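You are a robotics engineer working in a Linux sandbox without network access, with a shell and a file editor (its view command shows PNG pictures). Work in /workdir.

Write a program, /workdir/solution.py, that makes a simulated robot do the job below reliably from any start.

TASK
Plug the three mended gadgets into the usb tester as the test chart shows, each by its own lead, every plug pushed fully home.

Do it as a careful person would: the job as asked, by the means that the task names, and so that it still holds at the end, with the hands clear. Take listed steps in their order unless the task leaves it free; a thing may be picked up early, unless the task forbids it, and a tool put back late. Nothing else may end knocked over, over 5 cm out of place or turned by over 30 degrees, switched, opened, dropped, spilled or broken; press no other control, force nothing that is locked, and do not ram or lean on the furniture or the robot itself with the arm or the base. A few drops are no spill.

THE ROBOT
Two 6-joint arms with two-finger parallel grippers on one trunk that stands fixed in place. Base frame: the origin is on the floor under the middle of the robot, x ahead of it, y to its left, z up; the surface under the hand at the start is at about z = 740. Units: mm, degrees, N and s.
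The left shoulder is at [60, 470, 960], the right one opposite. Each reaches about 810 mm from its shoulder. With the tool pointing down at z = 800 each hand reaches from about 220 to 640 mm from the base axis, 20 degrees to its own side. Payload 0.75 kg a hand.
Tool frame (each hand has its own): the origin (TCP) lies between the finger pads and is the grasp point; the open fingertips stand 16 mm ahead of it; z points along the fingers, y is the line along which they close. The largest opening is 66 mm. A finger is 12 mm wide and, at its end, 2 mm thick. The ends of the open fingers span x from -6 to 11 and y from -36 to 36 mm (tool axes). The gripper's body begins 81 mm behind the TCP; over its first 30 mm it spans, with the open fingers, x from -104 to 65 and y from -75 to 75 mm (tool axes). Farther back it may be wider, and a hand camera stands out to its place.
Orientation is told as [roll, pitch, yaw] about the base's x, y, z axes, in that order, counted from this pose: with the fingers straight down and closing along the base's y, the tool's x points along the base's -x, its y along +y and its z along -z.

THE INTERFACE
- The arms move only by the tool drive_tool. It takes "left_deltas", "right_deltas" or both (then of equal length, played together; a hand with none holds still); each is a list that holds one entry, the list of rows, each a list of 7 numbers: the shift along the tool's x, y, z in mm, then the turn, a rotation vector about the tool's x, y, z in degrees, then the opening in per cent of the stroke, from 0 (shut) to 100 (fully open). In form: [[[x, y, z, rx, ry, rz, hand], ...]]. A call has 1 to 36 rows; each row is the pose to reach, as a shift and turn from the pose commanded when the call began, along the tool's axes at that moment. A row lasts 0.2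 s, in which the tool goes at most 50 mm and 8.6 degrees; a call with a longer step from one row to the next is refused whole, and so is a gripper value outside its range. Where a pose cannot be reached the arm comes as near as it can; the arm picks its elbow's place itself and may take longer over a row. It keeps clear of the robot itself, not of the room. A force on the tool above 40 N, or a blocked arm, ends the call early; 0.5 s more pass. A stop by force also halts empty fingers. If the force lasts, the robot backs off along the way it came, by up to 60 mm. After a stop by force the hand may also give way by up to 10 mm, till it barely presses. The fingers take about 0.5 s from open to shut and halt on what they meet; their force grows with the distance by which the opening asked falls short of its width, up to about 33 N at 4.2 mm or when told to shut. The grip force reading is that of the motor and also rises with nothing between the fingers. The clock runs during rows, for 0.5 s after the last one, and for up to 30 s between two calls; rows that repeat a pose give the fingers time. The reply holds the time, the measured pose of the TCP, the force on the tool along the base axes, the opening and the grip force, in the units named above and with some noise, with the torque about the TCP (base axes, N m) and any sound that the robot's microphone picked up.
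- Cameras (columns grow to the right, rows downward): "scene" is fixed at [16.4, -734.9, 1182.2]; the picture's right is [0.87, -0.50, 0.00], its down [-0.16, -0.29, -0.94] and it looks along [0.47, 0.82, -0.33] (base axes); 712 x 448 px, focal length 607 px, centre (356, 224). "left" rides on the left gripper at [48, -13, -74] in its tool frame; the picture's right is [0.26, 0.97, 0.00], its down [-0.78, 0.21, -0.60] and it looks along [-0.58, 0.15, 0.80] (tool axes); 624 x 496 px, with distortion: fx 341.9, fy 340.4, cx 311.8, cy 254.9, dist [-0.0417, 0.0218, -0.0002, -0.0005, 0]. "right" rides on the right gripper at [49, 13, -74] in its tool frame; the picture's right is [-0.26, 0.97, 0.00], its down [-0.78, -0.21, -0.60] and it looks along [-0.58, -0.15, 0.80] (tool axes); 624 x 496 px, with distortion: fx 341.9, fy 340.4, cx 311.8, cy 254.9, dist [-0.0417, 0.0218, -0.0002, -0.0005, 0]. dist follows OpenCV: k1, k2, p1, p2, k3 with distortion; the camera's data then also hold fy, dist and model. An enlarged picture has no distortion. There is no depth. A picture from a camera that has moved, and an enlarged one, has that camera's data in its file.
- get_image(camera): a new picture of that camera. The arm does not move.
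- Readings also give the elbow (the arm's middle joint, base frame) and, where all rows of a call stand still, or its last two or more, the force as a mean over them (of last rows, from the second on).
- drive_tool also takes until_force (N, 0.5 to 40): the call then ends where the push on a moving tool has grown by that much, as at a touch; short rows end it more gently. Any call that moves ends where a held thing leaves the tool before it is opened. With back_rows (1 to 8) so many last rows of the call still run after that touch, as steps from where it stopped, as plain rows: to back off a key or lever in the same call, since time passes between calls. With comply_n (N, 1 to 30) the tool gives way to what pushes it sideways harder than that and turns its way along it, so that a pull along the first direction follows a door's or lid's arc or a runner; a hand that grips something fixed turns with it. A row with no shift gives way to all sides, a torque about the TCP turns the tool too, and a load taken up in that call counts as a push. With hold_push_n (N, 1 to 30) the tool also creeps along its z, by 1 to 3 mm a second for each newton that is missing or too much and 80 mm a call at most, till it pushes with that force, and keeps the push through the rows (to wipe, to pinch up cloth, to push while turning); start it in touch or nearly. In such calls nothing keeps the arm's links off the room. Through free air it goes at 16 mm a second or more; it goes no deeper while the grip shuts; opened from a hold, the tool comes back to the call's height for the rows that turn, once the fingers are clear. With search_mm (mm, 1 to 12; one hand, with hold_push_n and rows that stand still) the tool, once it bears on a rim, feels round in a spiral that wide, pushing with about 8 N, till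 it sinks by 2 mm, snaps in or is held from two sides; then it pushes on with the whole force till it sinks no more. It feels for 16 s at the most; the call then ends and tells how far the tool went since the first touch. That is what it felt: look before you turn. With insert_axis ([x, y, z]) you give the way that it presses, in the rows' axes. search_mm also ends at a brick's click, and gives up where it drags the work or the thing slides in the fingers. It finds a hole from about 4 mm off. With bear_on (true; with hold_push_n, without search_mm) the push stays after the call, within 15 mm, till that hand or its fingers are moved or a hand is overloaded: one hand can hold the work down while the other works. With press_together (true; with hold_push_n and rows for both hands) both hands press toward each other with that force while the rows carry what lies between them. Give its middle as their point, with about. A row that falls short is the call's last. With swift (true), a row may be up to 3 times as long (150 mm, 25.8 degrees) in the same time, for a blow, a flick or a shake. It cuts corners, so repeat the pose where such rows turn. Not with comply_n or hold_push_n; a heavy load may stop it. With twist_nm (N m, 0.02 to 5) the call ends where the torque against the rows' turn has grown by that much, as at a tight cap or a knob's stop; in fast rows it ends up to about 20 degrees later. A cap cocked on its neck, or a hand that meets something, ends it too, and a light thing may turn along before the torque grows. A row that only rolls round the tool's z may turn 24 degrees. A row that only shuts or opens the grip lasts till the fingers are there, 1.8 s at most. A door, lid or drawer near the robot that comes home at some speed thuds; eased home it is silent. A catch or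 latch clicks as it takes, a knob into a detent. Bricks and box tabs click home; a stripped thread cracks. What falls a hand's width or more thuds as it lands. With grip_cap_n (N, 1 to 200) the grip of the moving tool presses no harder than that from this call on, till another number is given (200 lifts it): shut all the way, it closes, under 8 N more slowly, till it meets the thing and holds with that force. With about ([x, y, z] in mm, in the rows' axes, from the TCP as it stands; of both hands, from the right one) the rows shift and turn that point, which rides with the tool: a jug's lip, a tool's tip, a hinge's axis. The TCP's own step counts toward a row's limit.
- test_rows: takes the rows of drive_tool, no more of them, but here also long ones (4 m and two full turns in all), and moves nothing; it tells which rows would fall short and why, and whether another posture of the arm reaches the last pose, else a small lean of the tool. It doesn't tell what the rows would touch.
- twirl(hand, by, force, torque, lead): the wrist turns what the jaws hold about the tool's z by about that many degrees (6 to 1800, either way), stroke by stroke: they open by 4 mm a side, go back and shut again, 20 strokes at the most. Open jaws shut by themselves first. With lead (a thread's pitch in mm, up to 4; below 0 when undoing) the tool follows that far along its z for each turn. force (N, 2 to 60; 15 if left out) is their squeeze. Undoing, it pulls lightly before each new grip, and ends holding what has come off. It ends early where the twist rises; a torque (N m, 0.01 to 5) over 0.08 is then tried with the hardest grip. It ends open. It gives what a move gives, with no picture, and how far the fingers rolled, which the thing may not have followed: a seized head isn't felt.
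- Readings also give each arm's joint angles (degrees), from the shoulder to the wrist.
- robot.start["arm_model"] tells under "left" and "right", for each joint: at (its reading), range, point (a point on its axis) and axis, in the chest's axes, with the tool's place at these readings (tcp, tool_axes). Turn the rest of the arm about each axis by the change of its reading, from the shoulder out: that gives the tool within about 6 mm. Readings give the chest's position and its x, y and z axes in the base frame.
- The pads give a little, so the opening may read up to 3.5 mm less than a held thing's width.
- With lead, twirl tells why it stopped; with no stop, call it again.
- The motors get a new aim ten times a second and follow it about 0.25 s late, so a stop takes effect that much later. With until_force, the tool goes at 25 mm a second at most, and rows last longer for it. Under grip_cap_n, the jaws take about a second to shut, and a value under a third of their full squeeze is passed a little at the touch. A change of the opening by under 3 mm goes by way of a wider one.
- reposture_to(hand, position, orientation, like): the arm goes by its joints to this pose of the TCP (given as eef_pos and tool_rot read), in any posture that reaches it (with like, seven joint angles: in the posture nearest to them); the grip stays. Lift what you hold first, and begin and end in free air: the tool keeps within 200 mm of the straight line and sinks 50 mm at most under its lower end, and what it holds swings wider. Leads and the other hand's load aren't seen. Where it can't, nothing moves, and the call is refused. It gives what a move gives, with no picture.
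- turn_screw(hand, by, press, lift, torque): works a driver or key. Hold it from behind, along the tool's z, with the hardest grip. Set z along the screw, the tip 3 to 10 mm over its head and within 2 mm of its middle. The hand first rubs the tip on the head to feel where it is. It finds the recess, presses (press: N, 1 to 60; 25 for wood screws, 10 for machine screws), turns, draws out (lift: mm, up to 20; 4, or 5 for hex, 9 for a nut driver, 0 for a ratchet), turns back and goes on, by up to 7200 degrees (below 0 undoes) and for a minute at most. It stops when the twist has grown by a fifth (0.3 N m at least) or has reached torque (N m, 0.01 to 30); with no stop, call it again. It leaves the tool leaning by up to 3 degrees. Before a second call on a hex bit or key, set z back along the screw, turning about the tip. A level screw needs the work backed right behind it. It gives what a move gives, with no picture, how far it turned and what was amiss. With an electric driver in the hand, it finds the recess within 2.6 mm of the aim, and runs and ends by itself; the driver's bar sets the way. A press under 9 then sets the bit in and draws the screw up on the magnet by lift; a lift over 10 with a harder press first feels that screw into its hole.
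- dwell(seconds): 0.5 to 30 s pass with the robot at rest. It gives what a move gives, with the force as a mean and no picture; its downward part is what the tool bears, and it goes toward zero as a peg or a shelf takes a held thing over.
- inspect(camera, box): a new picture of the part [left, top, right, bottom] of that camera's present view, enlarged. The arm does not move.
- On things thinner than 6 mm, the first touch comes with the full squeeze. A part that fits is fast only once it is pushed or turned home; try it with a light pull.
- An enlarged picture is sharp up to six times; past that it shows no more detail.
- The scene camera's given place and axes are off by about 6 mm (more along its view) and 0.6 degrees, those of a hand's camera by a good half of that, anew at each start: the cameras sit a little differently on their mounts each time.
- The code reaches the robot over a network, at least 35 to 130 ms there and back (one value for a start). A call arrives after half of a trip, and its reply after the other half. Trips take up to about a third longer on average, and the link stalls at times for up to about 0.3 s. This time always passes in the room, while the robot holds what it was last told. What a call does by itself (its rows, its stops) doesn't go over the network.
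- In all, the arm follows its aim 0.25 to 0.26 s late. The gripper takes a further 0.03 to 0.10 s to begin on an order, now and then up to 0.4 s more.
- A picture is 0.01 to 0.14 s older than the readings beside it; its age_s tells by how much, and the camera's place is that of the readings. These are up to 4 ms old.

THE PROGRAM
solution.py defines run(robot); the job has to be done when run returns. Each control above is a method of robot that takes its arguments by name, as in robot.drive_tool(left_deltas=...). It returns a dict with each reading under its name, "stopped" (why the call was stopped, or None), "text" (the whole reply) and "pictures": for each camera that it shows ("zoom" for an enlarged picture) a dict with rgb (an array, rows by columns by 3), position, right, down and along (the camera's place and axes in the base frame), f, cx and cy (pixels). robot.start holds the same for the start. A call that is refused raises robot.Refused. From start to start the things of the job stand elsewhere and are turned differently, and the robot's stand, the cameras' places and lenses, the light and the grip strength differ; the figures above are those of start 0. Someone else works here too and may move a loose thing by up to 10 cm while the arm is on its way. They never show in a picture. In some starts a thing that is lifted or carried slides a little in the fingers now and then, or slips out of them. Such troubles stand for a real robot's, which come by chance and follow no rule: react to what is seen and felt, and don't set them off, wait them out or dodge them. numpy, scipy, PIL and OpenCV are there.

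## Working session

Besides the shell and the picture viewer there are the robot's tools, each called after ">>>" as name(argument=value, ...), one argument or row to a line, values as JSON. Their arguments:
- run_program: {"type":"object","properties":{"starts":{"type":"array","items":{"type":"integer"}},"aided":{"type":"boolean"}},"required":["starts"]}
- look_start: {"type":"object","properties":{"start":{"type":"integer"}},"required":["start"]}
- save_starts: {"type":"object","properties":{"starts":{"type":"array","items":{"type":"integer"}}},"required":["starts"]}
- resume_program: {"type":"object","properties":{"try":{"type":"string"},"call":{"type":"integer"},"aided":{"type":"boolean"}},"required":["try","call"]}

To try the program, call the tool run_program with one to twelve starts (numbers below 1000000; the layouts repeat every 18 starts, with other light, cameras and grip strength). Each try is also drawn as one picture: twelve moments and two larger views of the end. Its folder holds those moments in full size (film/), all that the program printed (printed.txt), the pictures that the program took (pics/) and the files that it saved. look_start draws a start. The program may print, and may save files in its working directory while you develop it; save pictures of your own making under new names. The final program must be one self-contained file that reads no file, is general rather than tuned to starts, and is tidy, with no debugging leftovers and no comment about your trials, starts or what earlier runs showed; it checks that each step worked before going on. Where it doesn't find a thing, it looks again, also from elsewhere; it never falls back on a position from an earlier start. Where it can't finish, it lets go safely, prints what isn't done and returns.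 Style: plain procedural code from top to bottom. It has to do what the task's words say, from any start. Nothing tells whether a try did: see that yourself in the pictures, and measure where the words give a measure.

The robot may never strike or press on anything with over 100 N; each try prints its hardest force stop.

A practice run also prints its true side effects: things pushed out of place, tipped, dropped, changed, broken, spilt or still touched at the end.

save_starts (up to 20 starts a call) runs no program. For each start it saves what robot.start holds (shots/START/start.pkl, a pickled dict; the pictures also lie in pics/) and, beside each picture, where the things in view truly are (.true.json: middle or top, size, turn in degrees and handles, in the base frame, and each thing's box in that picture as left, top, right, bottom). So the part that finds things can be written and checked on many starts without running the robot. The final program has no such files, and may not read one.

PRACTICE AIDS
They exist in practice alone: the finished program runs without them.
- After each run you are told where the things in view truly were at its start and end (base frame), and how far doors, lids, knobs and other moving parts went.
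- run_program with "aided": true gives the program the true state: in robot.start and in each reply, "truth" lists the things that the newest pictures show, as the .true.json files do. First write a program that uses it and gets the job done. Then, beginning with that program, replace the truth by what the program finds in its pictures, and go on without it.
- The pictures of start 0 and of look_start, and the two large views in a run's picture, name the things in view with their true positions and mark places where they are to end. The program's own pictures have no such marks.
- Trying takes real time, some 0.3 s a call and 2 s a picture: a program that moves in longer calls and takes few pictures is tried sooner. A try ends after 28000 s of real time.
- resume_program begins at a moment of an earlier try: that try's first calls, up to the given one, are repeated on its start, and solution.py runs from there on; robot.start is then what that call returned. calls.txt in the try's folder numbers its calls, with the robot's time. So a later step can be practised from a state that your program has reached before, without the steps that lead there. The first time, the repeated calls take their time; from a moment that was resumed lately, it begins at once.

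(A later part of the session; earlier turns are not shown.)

>>> run_program(
  starts=[192,193,194,195,196,197,198,199,200,201,202,203],
)

```text
start 192: the program ran to its end; ended at 407 s after 211 calls; force stops 0; side effects: none; picture: runs/042_start192/film.png
truly, at the start (base frame, mm): white lead middle [344.0, -26.0, 754.0]; white small plug middle [345.0, 169.0, 757.0], turned 0.0 degrees; white usb plug middle [343.0, -223.0, 757.0], turned 180.0 degrees; orange lead middle [393.0, -57.0, 754.0]; orange usb plug middle [395.0, 155.0, 757.0], turned 0.0 degrees; orange small plug middle [393.0, -267.0, 757.0], turned 180.0 degrees; black lead middle [443.0, -36.0, 754.0]; black usb plug middle [445.0, 160.0, 757.0], turned 0.0 degrees; black round plug middle [443.0, -233.0, 758.0], turned 180.0 degrees; brown work board middle [479.0, -47.0, 752.0], turned -90.0 degrees; wooden night light middle [570.0, 181.0, 806.0], turned -90.0 degrees; usb tester middle [574.0, 15.0, 787.0], turned -90.0 degrees; pocket bug zapper middle [574.0, -152.0, 804.0], turned -90.0 degrees; green football shirt middle [552.0, 367.0, 776.0]; white wash tub middle [550.0, 365.0, 775.0], turned -90.0 degrees; blue battery pack middle [573.0, -273.0, 778.0], turned -90.0 degrees
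truly, at the end (base frame, mm): white lead middle [420.0, 130.0, 769.0]; white small plug middle [522.0, 180.0, 786.0], turned -90.0 degrees; white usb plug middle [522.0, 66.0, 786.0], turned -90.0 degrees; orange lead middle [425.0, -152.0, 767.0]; orange usb plug middle [522.0, -38.0, 786.0], turned -89.0 degrees; orange small plug middle [519.0, -272.0, 786.0], turned -90.0 degrees; black lead middle [429.0, -61.0, 768.0]; black usb plug middle [522.0, 14.0, 786.0], turned -91.0 degrees; black round plug middle [521.0, -151.0, 786.0], turned -90.0 degrees; folded blue shirt middle [441.0, -475.0, 771.0], turned -89.0 degrees; folded blue shirt middle [440.0, -483.0, 750.0], turned -91.0 degrees; green football shirt middle [552.0, 367.0, 776.0]; white wash tub middle [550.0, 365.0, 775.0], turned -90.0 degrees; blue battery pack middle [575.0, -273.0, 778.0], turned -90.0 degrees; wooden night light middle [572.0, 180.0, 806.0], turned -90.0 degrees; pocket bug zapper middle [576.0, -152.0, 804.0], turned -90.0 degrees
All six plugs are home.

start 193: the program ran to its end; ended at 416 s after 227 calls; force stops 0; side effects: none; picture: runs/042_start193/film.png
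truly, at the start (base frame, mm): white lead middle [296.0, -26.0, 754.0]; white small plug middle [295.0, 169.0, 757.0], turned 0.0 degrees; white usb plug middle [297.0, -222.0, 757.0], turned -180.0 degrees; orange lead middle [346.0, -56.0, 754.0]; orange usb plug middle [345.0, 156.0, 757.0], turned 0.0 degrees; orange small plug middle [348.0, -266.0, 757.0], turned -180.0 degrees; black lead middle [396.0, -35.0, 754.0]; black usb plug middle [395.0, 161.0, 757.0], turned 0.0 degrees; black round plug middle [397.0, -232.0, 758.0], turned -180.0 degrees; pocket bug zapper middle [527.0, -150.0, 804.0], turned -90.0 degrees; blue battery pack middle [528.0, -271.0, 778.0], turned -90.0 degrees; brown work board middle [431.0, -45.0, 752.0], turned -90.0 degrees; usb tester middle [526.0, 17.0, 787.0], turned -90.0 degrees; wooden night light middle [520.0, 183.0, 806.0], turned -90.0 degrees; folded blue shirt middle [391.0, -475.0, 771.0], turned -89.0 degrees; folded blue shirt middle [390.0, -483.0, 750.0], turned -91.0 degrees
truly, at the end (base frame, mm): white lead middle [371.0, 130.0, 769.0]; white small plug middle [472.0, 182.0, 786.0], turned -90.0 degrees; white usb plug middle [473.0, 68.0, 786.0], turned -89.0 degrees; orange lead middle [379.0, -151.0, 767.0]; orange usb plug middle [474.0, -35.0, 786.0], turned -89.0 degrees; orange small plug middle [474.0, -271.0, 786.0], turned -90.0 degrees; black lead middle [381.0, -58.0, 768.0]; black usb plug middle [474.0, 16.0, 786.0], turned -90.0 degrees; black round plug middle [475.0, -149.0, 786.0], turned -90.0 degrees; folded blue shirt middle [391.0, -475.0, 771.0], turned -89.0 degrees; folded blue shirt middle [390.0, -483.0, 750.0], turned -91.0 degrees; green football shirt middle [502.0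, 367.0, 776.0]; white wash tub middle [500.0, 365.0, 775.0], turned -90.0 degrees; blue battery pack middle [530.0, -271.0, 778.0], turned -90.0 degrees; wooden night light middle [522.0, 183.0, 806.0], turned -90.0 degrees; pocket bug zapper middle [529.0, -149.0, 804.0], turned -90.0 degrees
All six plugs are home.

start 194: the program ran to its end; ended at 510 s after 246 calls; force stops 0; side effects: none; picture: runs/042_start194/film.png
truly, at the start (base frame, mm): white lead middle [369.0, 62.0, 754.0]; white small plug middle [366.0, 257.0, 757.0], turned 1.0 degrees; white usb plug middle [371.0, -135.0, 757.0], turned -179.0 degrees; orange lead middle [419.0, 32.0, 754.0]; orange usb plug middle [416.0, 244.0, 757.0], turned 1.0 degrees; orange small plug middle [422.0, -178.0, 757.0], turned -179.0 degrees; black lead middle [468.0, 53.0, 754.0]; black usb plug middle [466.0, 249.0, 757.0], turned 1.0 degrees; black round plug middle [472.0, -144.0, 758.0], turned -179.0 degrees; pocket bug zapper middle [601.0, -60.0, 804.0], turned -89.0 degrees; brown work board middle [504.0, 43.0, 752.0], turned -89.0 degrees; blue battery pack middle [602.0, -181.0, 778.0], turned -89.0 degrees; folded blue shirt middle [441.0, -375.0, 771.0], turned -89.0 degrees; folded blue shirt middle [440.0, -383.0, 750.0], turned -91.0 degrees; wooden night light middle [591.0, 273.0, 806.0], turned -89.0 degrees; usb tester middle [598.0, 107.0, 787.0], turned -89.0 degrees
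truly, at the end (base frame, mm): white lead middle [443.0, 219.0, 769.0]; white small plug middle [543.0, 272.0, 786.0], turned -89.0 degrees; white usb plug middle [546.0, 157.0, 786.0], turned -89.0 degrees; orange lead middle [452.0, -63.0, 767.0]; orange usb plug middle [547.0, 53.0, 786.0], turned -89.0 degrees; orange small plug middle [549.0, -181.0, 785.0], turned -90.0 degrees; black lead middle [454.0, 31.0, 768.0]; black usb plug middle [546.0, 105.0, 786.0], turned -89.0 degrees; black round plug middle [548.0, -61.0, 786.0], turned -89.0 degrees; folded blue shirt middle [441.0, -375.0, 771.0], turned -89.0 degrees; folded blue shirt middle [440.0, -383.0, 750.0], turned -91.0 degrees; green football shirt middle [552.0, 467.0, 776.0]; white wash tub middle [550.0, 465.0, 775.0], turned -90.0 degrees; wooden night light middle [594.0, 272.0, 806.0], turned -89.0 degrees; blue battery pack middle [605.0, -181.0, 778.0], turned -90.0 degrees
All six plugs are home.

start 195: the program ran to its end; ended at 599 s after 297 calls; force stops 0; side effects: none; picture: runs/042_start195/film.png
truly, at the start (base frame, mm): white lead middle [309.0, -25.0, 754.0]; white small plug middle [315.0, 170.0, 757.0], turned -2.0 degrees; white usb plug middle [303.0, -221.0, 757.0], turned 178.0 degrees; orange lead middle [357.0, -57.0, 754.0]; orange usb plug middle [364.0, 155.0, 757.0], turned -2.0 degrees; orange small plug middle [351.0, -267.0, 757.0], turned 178.0 degrees; black lead middle [407.0, -38.0, 754.0]; black usb plug middle [414.0, 158.0, 757.0], turned -2.0 degrees; black round plug middle [402.0, -235.0, 758.0], turned 178.0 degrees; wooden night light middle [540.0, 176.0, 806.0], turned -92.0 degrees; usb tester middle [540.0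, 10.0, 787.0], turned -92.0 degrees; brown work board middle [443.0, -49.0, 752.0], turned -92.0 degrees; pocket bug zapper middle [535.0, -157.0, 804.0], turned -92.0 degrees; blue battery pack middle [531.0, -278.0, 778.0], turned -92.0 degrees; folded blue shirt middle [391.0, -475.0, 771.0], turned -89.0 degrees; folded blue shirt middle [390.0, -483.0, 750.0], turned -91.0 degrees
truly, at the end (base frame, mm): white lead middle [391.0, 129.0, 767.0]; white small plug middle [493.0, 177.0, 786.0], turned -93.0 degrees; white usb plug middle [491.0, 63.0, 785.0], turned -92.0 degrees; orange lead middle [387.0, -151.0, 766.0]; orange usb plug middle [487.0, -40.0, 785.0], turned -92.0 degrees; orange small plug middle [479.0, -276.0, 785.0], turned -93.0 degrees; black lead middle [394.0, -58.0, 768.0]; black usb plug middle [489.0, 12.0, 786.0], turned -93.0 degrees; black round plug middle [484.0, -155.0, 786.0], turned -92.0 degrees; folded blue shirt middle [391.0, -475.0, 771.0], turned -89.0 degrees; folded blue shirt middle [390.0, -483.0, 750.0], turned -91.0 degrees; green football shirt middle [502.0, 367.0, 776.0]; white wash tub middle [500.0, 365.0, 775.0], turned -90.0 degrees; blue battery pack middle [535.0, -278.0, 778.0], turned -92.0 degrees; wooden night light middle [544.0, 175.0, 806.0], turned -92.0 degrees; pocket bug zapper middle [538.0, -157.0, 804.0], turned -92.0 degrees
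All six plugs are home.

start 196: the program ran to its end; ended at 450 s after 236 calls; force stops 0; side effects: none; picture: runs/042_start196/film.png
truly, at the start (base frame, mm): white lead middle [288.0, -133.0, 754.0]; white small plug middle [289.0, 62.0, 757.0], turned 0.0 degrees; white usb plug middle [288.0, -329.0, 757.0], turned 180.0 degrees; orange lead middle [338.0, -163.0, 754.0]; orange usb plug middle [339.0, 48.0, 757.0], turned 0.0 degrees; orange small plug middle [338.0, -373.0, 757.0], turned 180.0 degrees; black lead middle [388.0, -143.0, 754.0]; black usb plug middle [389.0, 53.0, 757.0], turned 0.0 degrees; black round plug middle [388.0, -340.0, 758.0], turned 180.0 degrees; wooden night light middle [514.0, 74.0, 806.0], turned -90.0 degrees; usb tester middle [519.0, -92.0, 787.0], turned -90.0 degrees; brown work board middle [423.0, -153.0, 752.0], turned -90.0 degrees; pocket bug zapper middle [518.0, -259.0, 804.0], turned -90.0 degrees; blue battery pack middle [518.0, -380.0, 778.0], turned -90.0 degrees; green football shirt middle [502.0, 267.0, 776.0]; white wash tub middle [500.0, 265.0, 775.0], turned -90.0 degrees
truly, at the end (base frame, mm): white lead middle [365.0, 24.0, 769.0]; white small plug middle [466.0, 74.0, 786.0], turned -90.0 degrees; white usb plug middle [467.0, -38.0, 786.0], turned -91.0 degrees; orange lead middle [370.0, -257.0, 767.0]; orange usb plug middle [466.0, -142.0, 786.0], turned -90.0 degrees; orange small plug middle [464.0, -379.0, 786.0], turned -90.0 degrees; black lead middle [372.0, -171.0, 768.0]; black usb plug middle [466.0, -90.0, 786.0], turned -91.0 degrees; black round plug middle [466.0, -258.0, 786.0], turned -90.0 degrees; blue battery pack middle [520.0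, -379.0, 778.0], turned -90.0 degrees; folded blue shirt middle [391.0, -575.0, 771.0], turned -89.0 degrees; pocket bug zapper middle [520.0, -258.0, 804.0], turned -90.0 degrees; green football shirt middle [502.0, 267.0, 776.0]; folded blue shirt middle [390.0, -583.0, 750.0], turned -91.0 degrees; white wash tub middle [500.0, 265.0, 775.0], turned -90.0 degrees; brown work board middle [425.0, -153.0, 752.0], turned -90.0 degrees
All six plugs are home.

start 197: the program ran to its end; ended at 394 s after 210 calls; force stops 0; side effects: none; picture: runs/042_start197/film.png
truly, at the start (base frame, mm): white lead middle [307.0, -26.0, 754.0]; white small plug middle [304.0, 169.0, 757.0], turned 1.0 degrees; white usb plug middle [310.0, -223.0, 757.0], turned -179.0 degrees; orange lead middle [357.0, -56.0, 754.0]; orange usb plug middle [355.0, 156.0, 757.0], turned 1.0 degrees; orange small plug middle [360.0, -266.0, 757.0], turned -179.0 degrees; black lead middle [406.0, -35.0, 754.0]; black usb plug middle [405.0, 162.0, 757.0], turned 1.0 degrees; black round plug middle [410.0, -232.0, 758.0], turned -179.0 degrees; brown work board middle [442.0, -44.0, 752.0], turned -89.0 degrees; usb tester middle [536.0, 19.0, 787.0], turned -89.0 degrees; wooden night light middle [529.0, 185.0, 806.0], turned -89.0 degrees; pocket bug zapper middle [539.0, -148.0, 804.0], turned -89.0 degrees; blue battery pack middle [540.0, -269.0, 778.0], turned -89.0 degrees
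truly, at the end (base frame, mm): white lead middle [380.0, 131.0, 769.0]; white small plug middle [481.0, 183.0, 786.0], turned -89.0 degrees; white usb plug middle [483.0, 69.0, 786.0], turned -89.0 degrees; orange lead middle [391.0, -150.0, 768.0]; orange usb plug middle [485.0, -35.0, 786.0], turned -88.0 degrees; orange small plug middle [486.0, -270.0, 786.0], turned -89.0 degrees; black lead middle [388.0, -67.0, 768.0]; black usb plug middle [484.0, 17.0, 786.0], turned -89.0 degrees; black round plug middle [486.0, -148.0, 786.0], turned -89.0 degrees; folded blue shirt middle [391.0, -475.0, 771.0], turned -89.0 degrees; folded blue shirt middle [390.0, -483.0, 750.0], turned -91.0 degrees; green football shirt middle [502.0, 367.0, 776.0]; white wash tub middle [500.0, 365.0, 775.0], turned -90.0 degrees; blue battery pack middle [542.0, -269.0, 778.0], turned -89.0 degrees; wooden night light middle [531.0, 184.0, 806.0], turned -89.0 degrees; pocket bug zapper middle [541.0, -148.0, 804.0], turned -90.0 degrees
All six plugs are home.

start 198: the program ran to its end; ended at 502 s after 231 calls; force stops 0; side effects: none; picture: runs/042_start198/film.png
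truly, at the start (base frame, mm): white lead middle [356.0, -33.0, 754.0]; white small plug middle [353.0, 162.0, 757.0], turned 1.0 degrees; white usb plug middle [359.0, -229.0, 757.0], turned -179.0 degrees; orange lead middle [405.0, -62.0, 754.0]; orange usb plug middle [403.0, 149.0, 757.0], turned 1.0 degrees; orange small plug middle [409.0, -273.0, 757.0], turned -179.0 degrees; black lead middle [455.0, -41.0, 754.0]; black usb plug middle [453.0, 155.0, 757.0], turned 1.0 degrees; black round plug middle [459.0, -238.0, 758.0], turned -179.0 degrees; brown work board middle [491.0, -51.0, 752.0], turned -89.0 degrees; wooden night light middle [578.0, 178.0, 806.0], turned -89.0 degrees; usb tester middle [585.0, 12.0, 787.0], turned -89.0 degrees; pocket bug zapper middle [588.0, -155.0, 804.0], turned -89.0 degrees; green football shirt middle [552.0, 367.0, 776.0]; white wash tub middle [550.0, 365.0, 775.0], turned -90.0 degrees; blue battery pack middle [589.0, -276.0, 778.0], turned -89.0 degrees
truly, at the end (base frame, mm): white lead middle [429.0, 124.0, 768.0]; white small plug middle [529.0, 177.0, 786.0], turned -89.0 degrees; white usb plug middle [532.0, 62.0, 786.0], turned -89.0 degrees; orange lead middle [439.0, -156.0, 768.0]; orange usb plug middle [534.0, -41.0, 786.0], turned -89.0 degrees; orange small plug middle [536.0, -276.0, 786.0], turned -89.0 degrees; black lead middle [437.0, -74.0, 767.0]; black usb plug middle [533.0, 11.0, 786.0], turned -89.0 degrees; black round plug middle [535.0, -155.0, 786.0], turned -89.0 degrees; folded blue shirt middle [441.0, -475.0, 771.0], turned -89.0 degrees; folded blue shirt middle [440.0, -483.0, 750.0], turned -91.0 degrees; green football shirt middle [552.0, 367.0, 776.0]; white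 wash tub middle [550.0, 365.0, 775.0], turned -90.0 degrees; blue battery pack middle [591.0, -276.0, 778.0], turned -89.0 degrees; wooden night light middle [580.0, 178.0, 806.0], turned -89.0 degrees; pocket bug zapper middle [590.0, -154.0, 804.0], turned -89.0 degrees
All six plugs are home.

start 199: the program ran to its end; ended at 488 s after 250 calls; force stops 0; side effects: none; picture: runs/042_start199/film.png
truly, at the start (base frame, mm): white lead middle [317.0, 24.0, 754.0]; white small plug middle [319.0, 219.0, 757.0], turned -1.0 degrees; white usb plug middle [315.0, -173.0, 757.0], turned 179.0 degrees; orange lead middle [366.0, -7.0, 754.0]; orange usb plug middle [369.0, 205.0, 757.0], turned -1.0 degrees; orange small plug middle [364.0, -217.0, 757.0], turned 179.0 degrees; black lead middle [416.0, 13.0, 754.0]; black usb plug middle [419.0, 209.0, 757.0], turned -1.0 degrees; black round plug middle [414.0, -184.0, 758.0], turned 179.0 degrees; wooden night light middle [544.0, 229.0, 806.0], turned -91.0 degrees; usb tester middle [547.0, 63.0, 787.0], turned -91.0 degrees; brown work board middle [451.0, 2.0, 752.0], turned -91.0 degrees; pocket bug zapper middle [545.0, -104.0, 804.0], turned -91.0 degrees; green football shirt middle [502.0, 417.0, 776.0]; blue battery pack middle [544.0, -225.0, 778.0], turned -91.0 degrees; white wash tub middle [500.0, 415.0, 775.0], turned -90.0 degrees
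truly, at the end (base frame, mm): white lead middle [394.0, 178.0, 768.0]; white small plug middle [496.0, 228.0, 786.0], turned -91.0 degrees; white usb plug middle [495.0, 114.0, 785.0], turned -90.0 degrees; orange lead middle [397.0, -103.0, 767.0]; orange usb plug middle [495.0, 10.0, 786.0], turned -90.0 degrees; orange small plug middle [491.0, -224.0, 786.0], turned -91.0 degrees; black lead middle [400.0, -15.0, 768.0]; black usb plug middle [495.0, 62.0, 786.0], turned -90.0 degrees; black round plug middle [493.0, -103.0, 786.0], turned -91.0 degrees; folded blue shirt middle [391.0, -425.0, 771.0], turned -89.0 degrees; folded blue shirt middle [390.0, -433.0, 750.0], turned -91.0 degrees; green football shirt middle [502.0, 417.0, 776.0]; white wash tub middle [500.0, 415.0, 775.0], turned -90.0 degrees; wooden night light middle [547.0, 228.0, 806.0], turned -91.0 degrees; blue battery pack middle [546.0, -225.0, 778.0], turned -91.0 degrees; pocket bug zapper middle [548.0, -104.0, 804.0], turned -91.0 degrees
All six plugs are home.

start 200: the program ran to its end; ended at 427 s after 224 calls; force stops 0; side effects: none; picture: runs/042_start200/film.png
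truly, at the start (base frame, mm): white lead middle [274.0, -38.0, 754.0]; white small plug middle [273.0, 158.0, 757.0], turned 1.0 degrees; white usb plug middle [276.0, -234.0, 757.0], turned -180.0 degrees; orange lead middle [324.0, -67.0, 754.0]; orange usb plug middle [323.0, 144.0, 757.0], turned 1.0 degrees; orange small plug middle [326.0, -277.0, 757.0], turned -180.0 degrees; black lead middle [374.0, -47.0, 754.0]; black usb plug middle [373.0, 150.0, 757.0], turned 1.0 degrees; black round plug middle [376.0, -243.0, 758.0], turned -180.0 degrees; wooden night light middle [498.0, 172.0, 806.0], turned -90.0 degrees; usb tester middle [504.0, 6.0, 787.0], turned -90.0 degrees; brown work board middle [410.0, -56.0, 752.0], turned -90.0 degrees; pocket bug zapper middle [505.0, -161.0, 804.0], turned -90.0 degrees; green football shirt middle [452.0, 367.0, 776.0]; white wash tub middle [450.0, 365.0, 775.0], turned -90.0 degrees; blue battery pack middle [506.0, -282.0, 778.0], turned -90.0 degrees
truly, at the end (base frame, mm): white lead middle [349.0, 118.0, 769.0]; white small plug middle [449.0, 171.0, 786.0], turned -89.0 degrees; white usb plug middle [451.0, 57.0, 786.0], turned -89.0 degrees; orange lead middle [358.0, -160.0, 768.0]; orange usb plug middle [452.0, -47.0, 786.0], turned -89.0 degrees; orange small plug middle [453.0, -282.0, 786.0], turned -90.0 degrees; black lead middle [356.0, -79.0, 768.0]; black usb plug middle [452.0, 5.0, 786.0], turned -90.0 degrees; black round plug middle [453.0, -161.0, 786.0], turned -90.0 degrees; folded blue shirt middle [341.0, -475.0, 771.0], turned -89.0 degrees; green football shirt middle [452.0, 367.0, 776.0]; folded blue shirt middle [340.0, -483.0, 750.0], turned -91.0 degrees; white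 wash tub middle [450.0, 365.0, 775.0], turned -90.0 degrees; blue battery pack middle [509.0, -282.0, 778.0], turned -90.0 degrees; wooden night light middle [500.0, 172.0, 806.0], turned -89.0 degrees; pocket bug zapper middle [508.0, -160.0, 804.0], turned -90.0 degrees
All six plugs are home.

start 201: the program ran to its end; ended at 439 s after 228 calls; force stops 0; side effects: none; picture: runs/042_start201/film.png
truly, at the start (base frame, mm): white lead middle [314.0, -30.0, 754.0]; white small plug middle [317.0, 165.0, 757.0], turned -1.0 degrees; white usb plug middle [311.0, -227.0, 757.0], turned 179.0 degrees; orange lead middle [363.0, -61.0, 754.0]; orange usb plug middle [366.0, 150.0, 757.0], turned -1.0 degrees; orange small plug middle [361.0, -271.0, 757.0], turned 179.0 degrees; black lead middle [413.0, -42.0, 754.0]; black usb plug middle [416.0, 155.0, 757.0], turned -1.0 degrees; black round plug middle [411.0, -239.0, 758.0], turned 179.0 degrees; brown work board middle [449.0, -52.0, 752.0], turned -91.0 degrees; usb tester middle [544.0, 8.0, 787.0], turned -91.0 degrees; wooden night light middle [542.0, 174.0, 806.0], turned -91.0 degrees; pocket bug zapper middle [542.0, -159.0, 804.0], turned -91.0 degrees; blue battery pack middle [541.0, -280.0, 778.0], turned -91.0 degrees; folded blue shirt middle [391.0, -475.0, 771.0], turned -89.0 degrees
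truly, at the end (base frame, mm): white lead middle [391.0, 124.0, 769.0]; white small plug middle [493.0, 174.0, 786.0], turned -91.0 degrees; white usb plug middle [493.0, 60.0, 786.0], turned -91.0 degrees; orange lead middle [394.0, -157.0, 767.0]; orange usb plug middle [491.0, -43.0, 786.0], turned -90.0 degrees; orange small plug middle [487.0, -279.0, 785.0], turned -91.0 degrees; black lead middle [397.0, -69.0, 768.0]; black usb plug middle [492.0, 8.0, 786.0], turned -91.0 degrees; black round plug middle [490.0, -157.0, 786.0], turned -91.0 degrees; folded blue shirt middle [391.0, -475.0, 771.0], turned -89.0 degrees; folded blue shirt middle [390.0, -483.0, 750.0], turned -91.0 degrees; green football shirt middle [502.0, 367.0, 776.0]; white wash tub middle [500.0, 365.0, 775.0], turned -90.0 degrees; blue battery pack middle [543.0, -280.0, 778.0], turned -91.0 degrees; pocket bug zapper middle [544.0, -158.0, 804.0], turned -91.0 degrees; wooden night light middle [544.0, 174.0, 806.0], turned -91.0 degrees
All six plugs are home.

start 202: the program ran to its end; ended at 452 s after 234 calls; force stops 0; side effects: none; picture: runs/042_start202/film.png
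truly, at the start (base frame, mm): white lead middle [289.0, -133.0, 754.0]; white small plug middle [293.0, 63.0, 757.0], turned -1.0 degrees; white usb plug middle [285.0, -329.0, 757.0], turned 179.0 degrees; orange lead middle [338.0, -164.0, 754.0]; orange usb plug middle [343.0, 48.0, 757.0], turned -1.0 degrees; orange small plug middle [335.0, -374.0, 757.0], turned 179.0 degrees; black lead middle [388.0, -144.0, 754.0]; black usb plug middle [393.0, 52.0, 757.0], turned -1.0 degrees; black round plug middle [385.0, -341.0, 758.0], turned 179.0 degrees; wooden night light middle [518.0, 71.0, 806.0], turned -91.0 degrees; brown work board middle [424.0, -155.0, 752.0], turned -91.0 degrees; usb tester middle [520.0, -95.0, 787.0], turned -91.0 degrees; blue battery pack middle [514.0, -383.0, 778.0], turned -91.0 degrees; pocket bug zapper middle [517.0, -262.0, 804.0], turned -91.0 degrees; folded blue shirt middle [391.0, -575.0, 771.0], turned -89.0 degrees; folded blue shirt middle [390.0, -583.0, 750.0], turned -91.0 degrees
truly, at the end (base frame, mm): white lead middle [368.0, 24.0, 769.0]; white small plug middle [470.0, 72.0, 786.0], turned -91.0 degrees; white usb plug middle [469.0, -40.0, 786.0], turned -91.0 degrees; orange lead middle [369.0, -259.0, 767.0]; orange usb plug middle [467.0, -144.0, 786.0], turned -91.0 degrees; orange small plug middle [461.0, -381.0, 786.0], turned -91.0 degrees; black lead middle [372.0, -168.0, 768.0]; black usb plug middle [468.0, -92.0, 786.0], turned -91.0 degrees; black round plug middle [465.0, -260.0, 786.0], turned -91.0 degrees; blue battery pack middle [517.0, -382.0, 778.0], turned -91.0 degrees; pocket bug zapper middle [519.0, -261.0, 804.0], turned -91.0 degrees; folded blue shirt middle [391.0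, -575.0, 771.0], turned -89.0 degrees; green football shirt middle [502.0, 267.0, 776.0]; white wash tub middle [500.0, 265.0, 775.0], turned -90.0 degrees; folded blue shirt middle [390.0, -583.0, 750.0], turned -91.0 degrees; brown work board middle [426.0, -155.0, 752.0], turned -91.0 degrees
All six plugs are home.

start 203: the program ran to its end; ended at 529 s after 256 calls; force stops 0; side effects: none; picture: runs/042_start203/film.png
truly, at the start (base frame, mm): white lead middle [347.0, -77.0, 754.0]; white small plug middle [355.0, 118.0, 757.0], turned -2.0 degrees; white usb plug middle [340.0, -273.0, 757.0], turned 178.0 degrees; orange lead middle [396.0, -109.0, 754.0]; orange usb plug middle [404.0, 102.0, 757.0], turned -2.0 degrees; orange small plug middle [388.0, -319.0, 757.0], turned 178.0 degrees; black lead middle [446.0, -91.0, 754.0]; black usb plug middle [454.0, 105.0, 757.0], turned -2.0 degrees; black round plug middle [440.0, -287.0, 758.0], turned 178.0 degrees; wooden night light middle [580.0, 122.0, 806.0], turned -92.0 degrees; brown work board middle [482.0, -102.0, 752.0], turned -92.0 degrees; usb tester middle [579.0, -44.0, 787.0], turned -92.0 degrees; pocket bug zapper middle [573.0, -211.0, 804.0], turned -92.0 degrees; blue battery pack middle [568.0, -332.0, 778.0], turned -92.0 degrees; green football shirt middle [552.0, 317.0, 776.0]; white wash tub middle [550.0, 315.0, 775.0], turned -90.0 degrees
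truly, at the end (base frame, mm): white lead middle [429.0, 77.0, 769.0]; white small plug middle [532.0, 124.0, 786.0], turned -93.0 degrees; white usb plug middle [529.0, 11.0, 786.0], turned -92.0 degrees; orange lead middle [425.0, -204.0, 768.0]; orange usb plug middle [525.0, -93.0, 786.0], turned -92.0 degrees; orange small plug middle [515.0, -329.0, 786.0], turned -92.0 degrees; black lead middle [428.0, -122.0, 768.0]; black usb plug middle [527.0, -41.0, 786.0], turned -92.0 degrees; black round plug middle [521.0, -208.0, 786.0], turned -92.0 degrees; folded blue shirt middle [441.0, -525.0, 771.0], turned -89.0 degrees; folded blue shirt middle [440.0, -533.0, 750.0], turned -91.0 degrees; green football shirt middle [552.0, 317.0, 776.0]; white wash tub middle [550.0, 315.0, 775.0], turned -90.0 degrees; blue battery pack middle [570.0, -331.0, 778.0], turned -92.0 degrees; pocket bug zapper middle [575.0, -210.0, 804.0], turned -92.0 degrees; wooden night light middle [583.0, 122.0, 806.0], turned -92.0 degrees
All six plugs are home.
```

```bash
cd /workdir && sed -n 1,60p dev/p1.py && timeout 500 python3 dev/p1.py 042 2>&1 | tail -90
```

```text
from dbg import *
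from multiprocessing import Pool
def pic(f):
    return dict(json.load(open(f[:-4]+'.json')), rgb=np.array(Image.open(f).convert('RGB')))
def measure(v, colour, socket):
    kind=SOCKETS[socket][2]; s,P=plug_in_socket(v,colour,socket)
    if P is None: return None
    best=None
    for pitch in (0,-5,5):
        G=seat(socket)@shift(HALF_BODY)@turn(0,pitch,heading(P))@shift(-HALF_BODY)
        f=fit(v,plug_model(kind,COLOURS[colour]),v['board']@G,[1.5,1,0.3,0.7,5,4],v['board']@G@shift(HALF_BODY+3),reaches=(14,4),spacing=2)
        if best is None or f['count']>best['count']: best=f
    Q=inv(v['board'])@best['pose']
    return s,best['share'],untwist(inv(seat(socket)@shift(HALF_BODY))@Q@shift(HALF_BODY))
def one(d):
    set_up_arms(pickle.load(open('/workdir/shots/0/start.pkl','rb'))); WORLD.clear()
    find_board(pic(d+'/pics/000_scene.png'))
    files=sorted((f for f in glob.glob(d+'/pics/*.png') if 'zoom' not in f),key=lambda f:int(f.split('/')[-1].split('_')[0]))[-6:]
    out=[]
    for f in files:
        hand=f[:-4].split('_')[-1]; ARMS[hand]['gap']=34; ARMS[hand]['mount share']=1
        v=hand_view(hand,pic(f))
        if not (locate_hand(hand,v) or locate_hand(hand,v,2)): out.append(f'  {f[-14:]} no fit'); continue
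        y=where(hand)[1,3]; colour,socket=min(ENDS,key=lambda e:abs(SOCKETS[e[1]][1]-y))
        m=measure(v,colour,socket)
        out.append(f"{socket[-5:]} "+('none' if m is None else f"x{m[2][0]:.1f} z{m[2][2]:.1f} p{m[2][4]:.1f} y{m[2][5]:.1f} ({m[1]:.2f})"))
    return d[-3:]+' '+' | '.join(out)
if __name__=='__main__':
    for o in Pool(6).imap(one,sorted(glob.glob(f'/workdir/runs/{sys.argv[1]}*'))): print(o)
192 light x0.2 z0.2 p-2.1 y0.2 (0.78) | ort A x-0.7 z0.3 p0.5 y0.2 (0.79) | ort B x-0.0 z0.2 p-1.4 y-0.5 (0.59) | ort C x0.1 z0.1 p-0.6 y0.7 (0.76) | apper x0.0 z0.1 p-1.2 y-0.3 (0.48) | ttery x-0.1 z0.1 p1.8 y-0.4 (0.78)
193 light x0.0 z-0.1 p-1.5 y0.1 (0.83) | ort A x-0.4 z0.2 p-0.7 y0.3 (0.79) | ort B x0.1 z0.2 p-1.5 y-0.4 (0.48) | ort C x-0.3 z0.4 p-0.8 y0.5 (0.75) | apper x-0.2 z0.0 p-1.4 y-0.1 (0.46) | ttery x-0.4 z0.2 p2.1 y-0.3 (0.74)
194 light x-0.0 z0.2 p-2.2 y-0.3 (0.78) | ort A x-0.1 z0.4 p-1.5 y-0.3 (0.77) | ort B x0.1 z0.2 p-1.4 y-0.3 (0.54) | ort C x0.2 z0.2 p-2.1 y-0.0 (0.79) | apper x-0.4 z-0.1 p-2.6 y-0.5 (0.44) | ttery x-0.4 z0.1 p-0.0 y-0.7 (0.79)
multiprocessing.pool.RemoteTraceback: 
"""
Traceback (most recent call last):
  File "/workdir/dev/p1.py", line 23, in one
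    if not (locate_hand(hand,v) or locate_hand(hand,v,2)): out.append(f'  {f[-14:]} no fit'); continue
            ~~~~~~~~~~~^^^^^^^^
  File "/workdir/dev/core.py", line 637, in locate_hand
    arm, thought = ARMS[hand], where(hand)
                               ~~~~~^^^^^^
  File "/workdir/dev/core.py", line 469, in where
    return tool_at(hand, ARMS[hand]['angles'], ARMS[hand]['errors'])
                                               ~~~~~~~~~~^^^^^^^^^^
KeyError: 'errors'
"""

The above exception was the direct cause of the following exception:

Traceback (most recent call last):
  File "/workdir/dev/p1.py", line 29, in <module>
    for o in Pool(6).imap(one,sorted(glob.glob(f'/workdir/runs/{sys.argv[1]}*'))): print(o)
             ~~~~~~~~~~~~^^^^^^^^^^^^^^^^^^^^^^^^^^^^^^^^^^^^^^^^^^^^^^^^^^^^^^^^
KeyError: 'errors'
```

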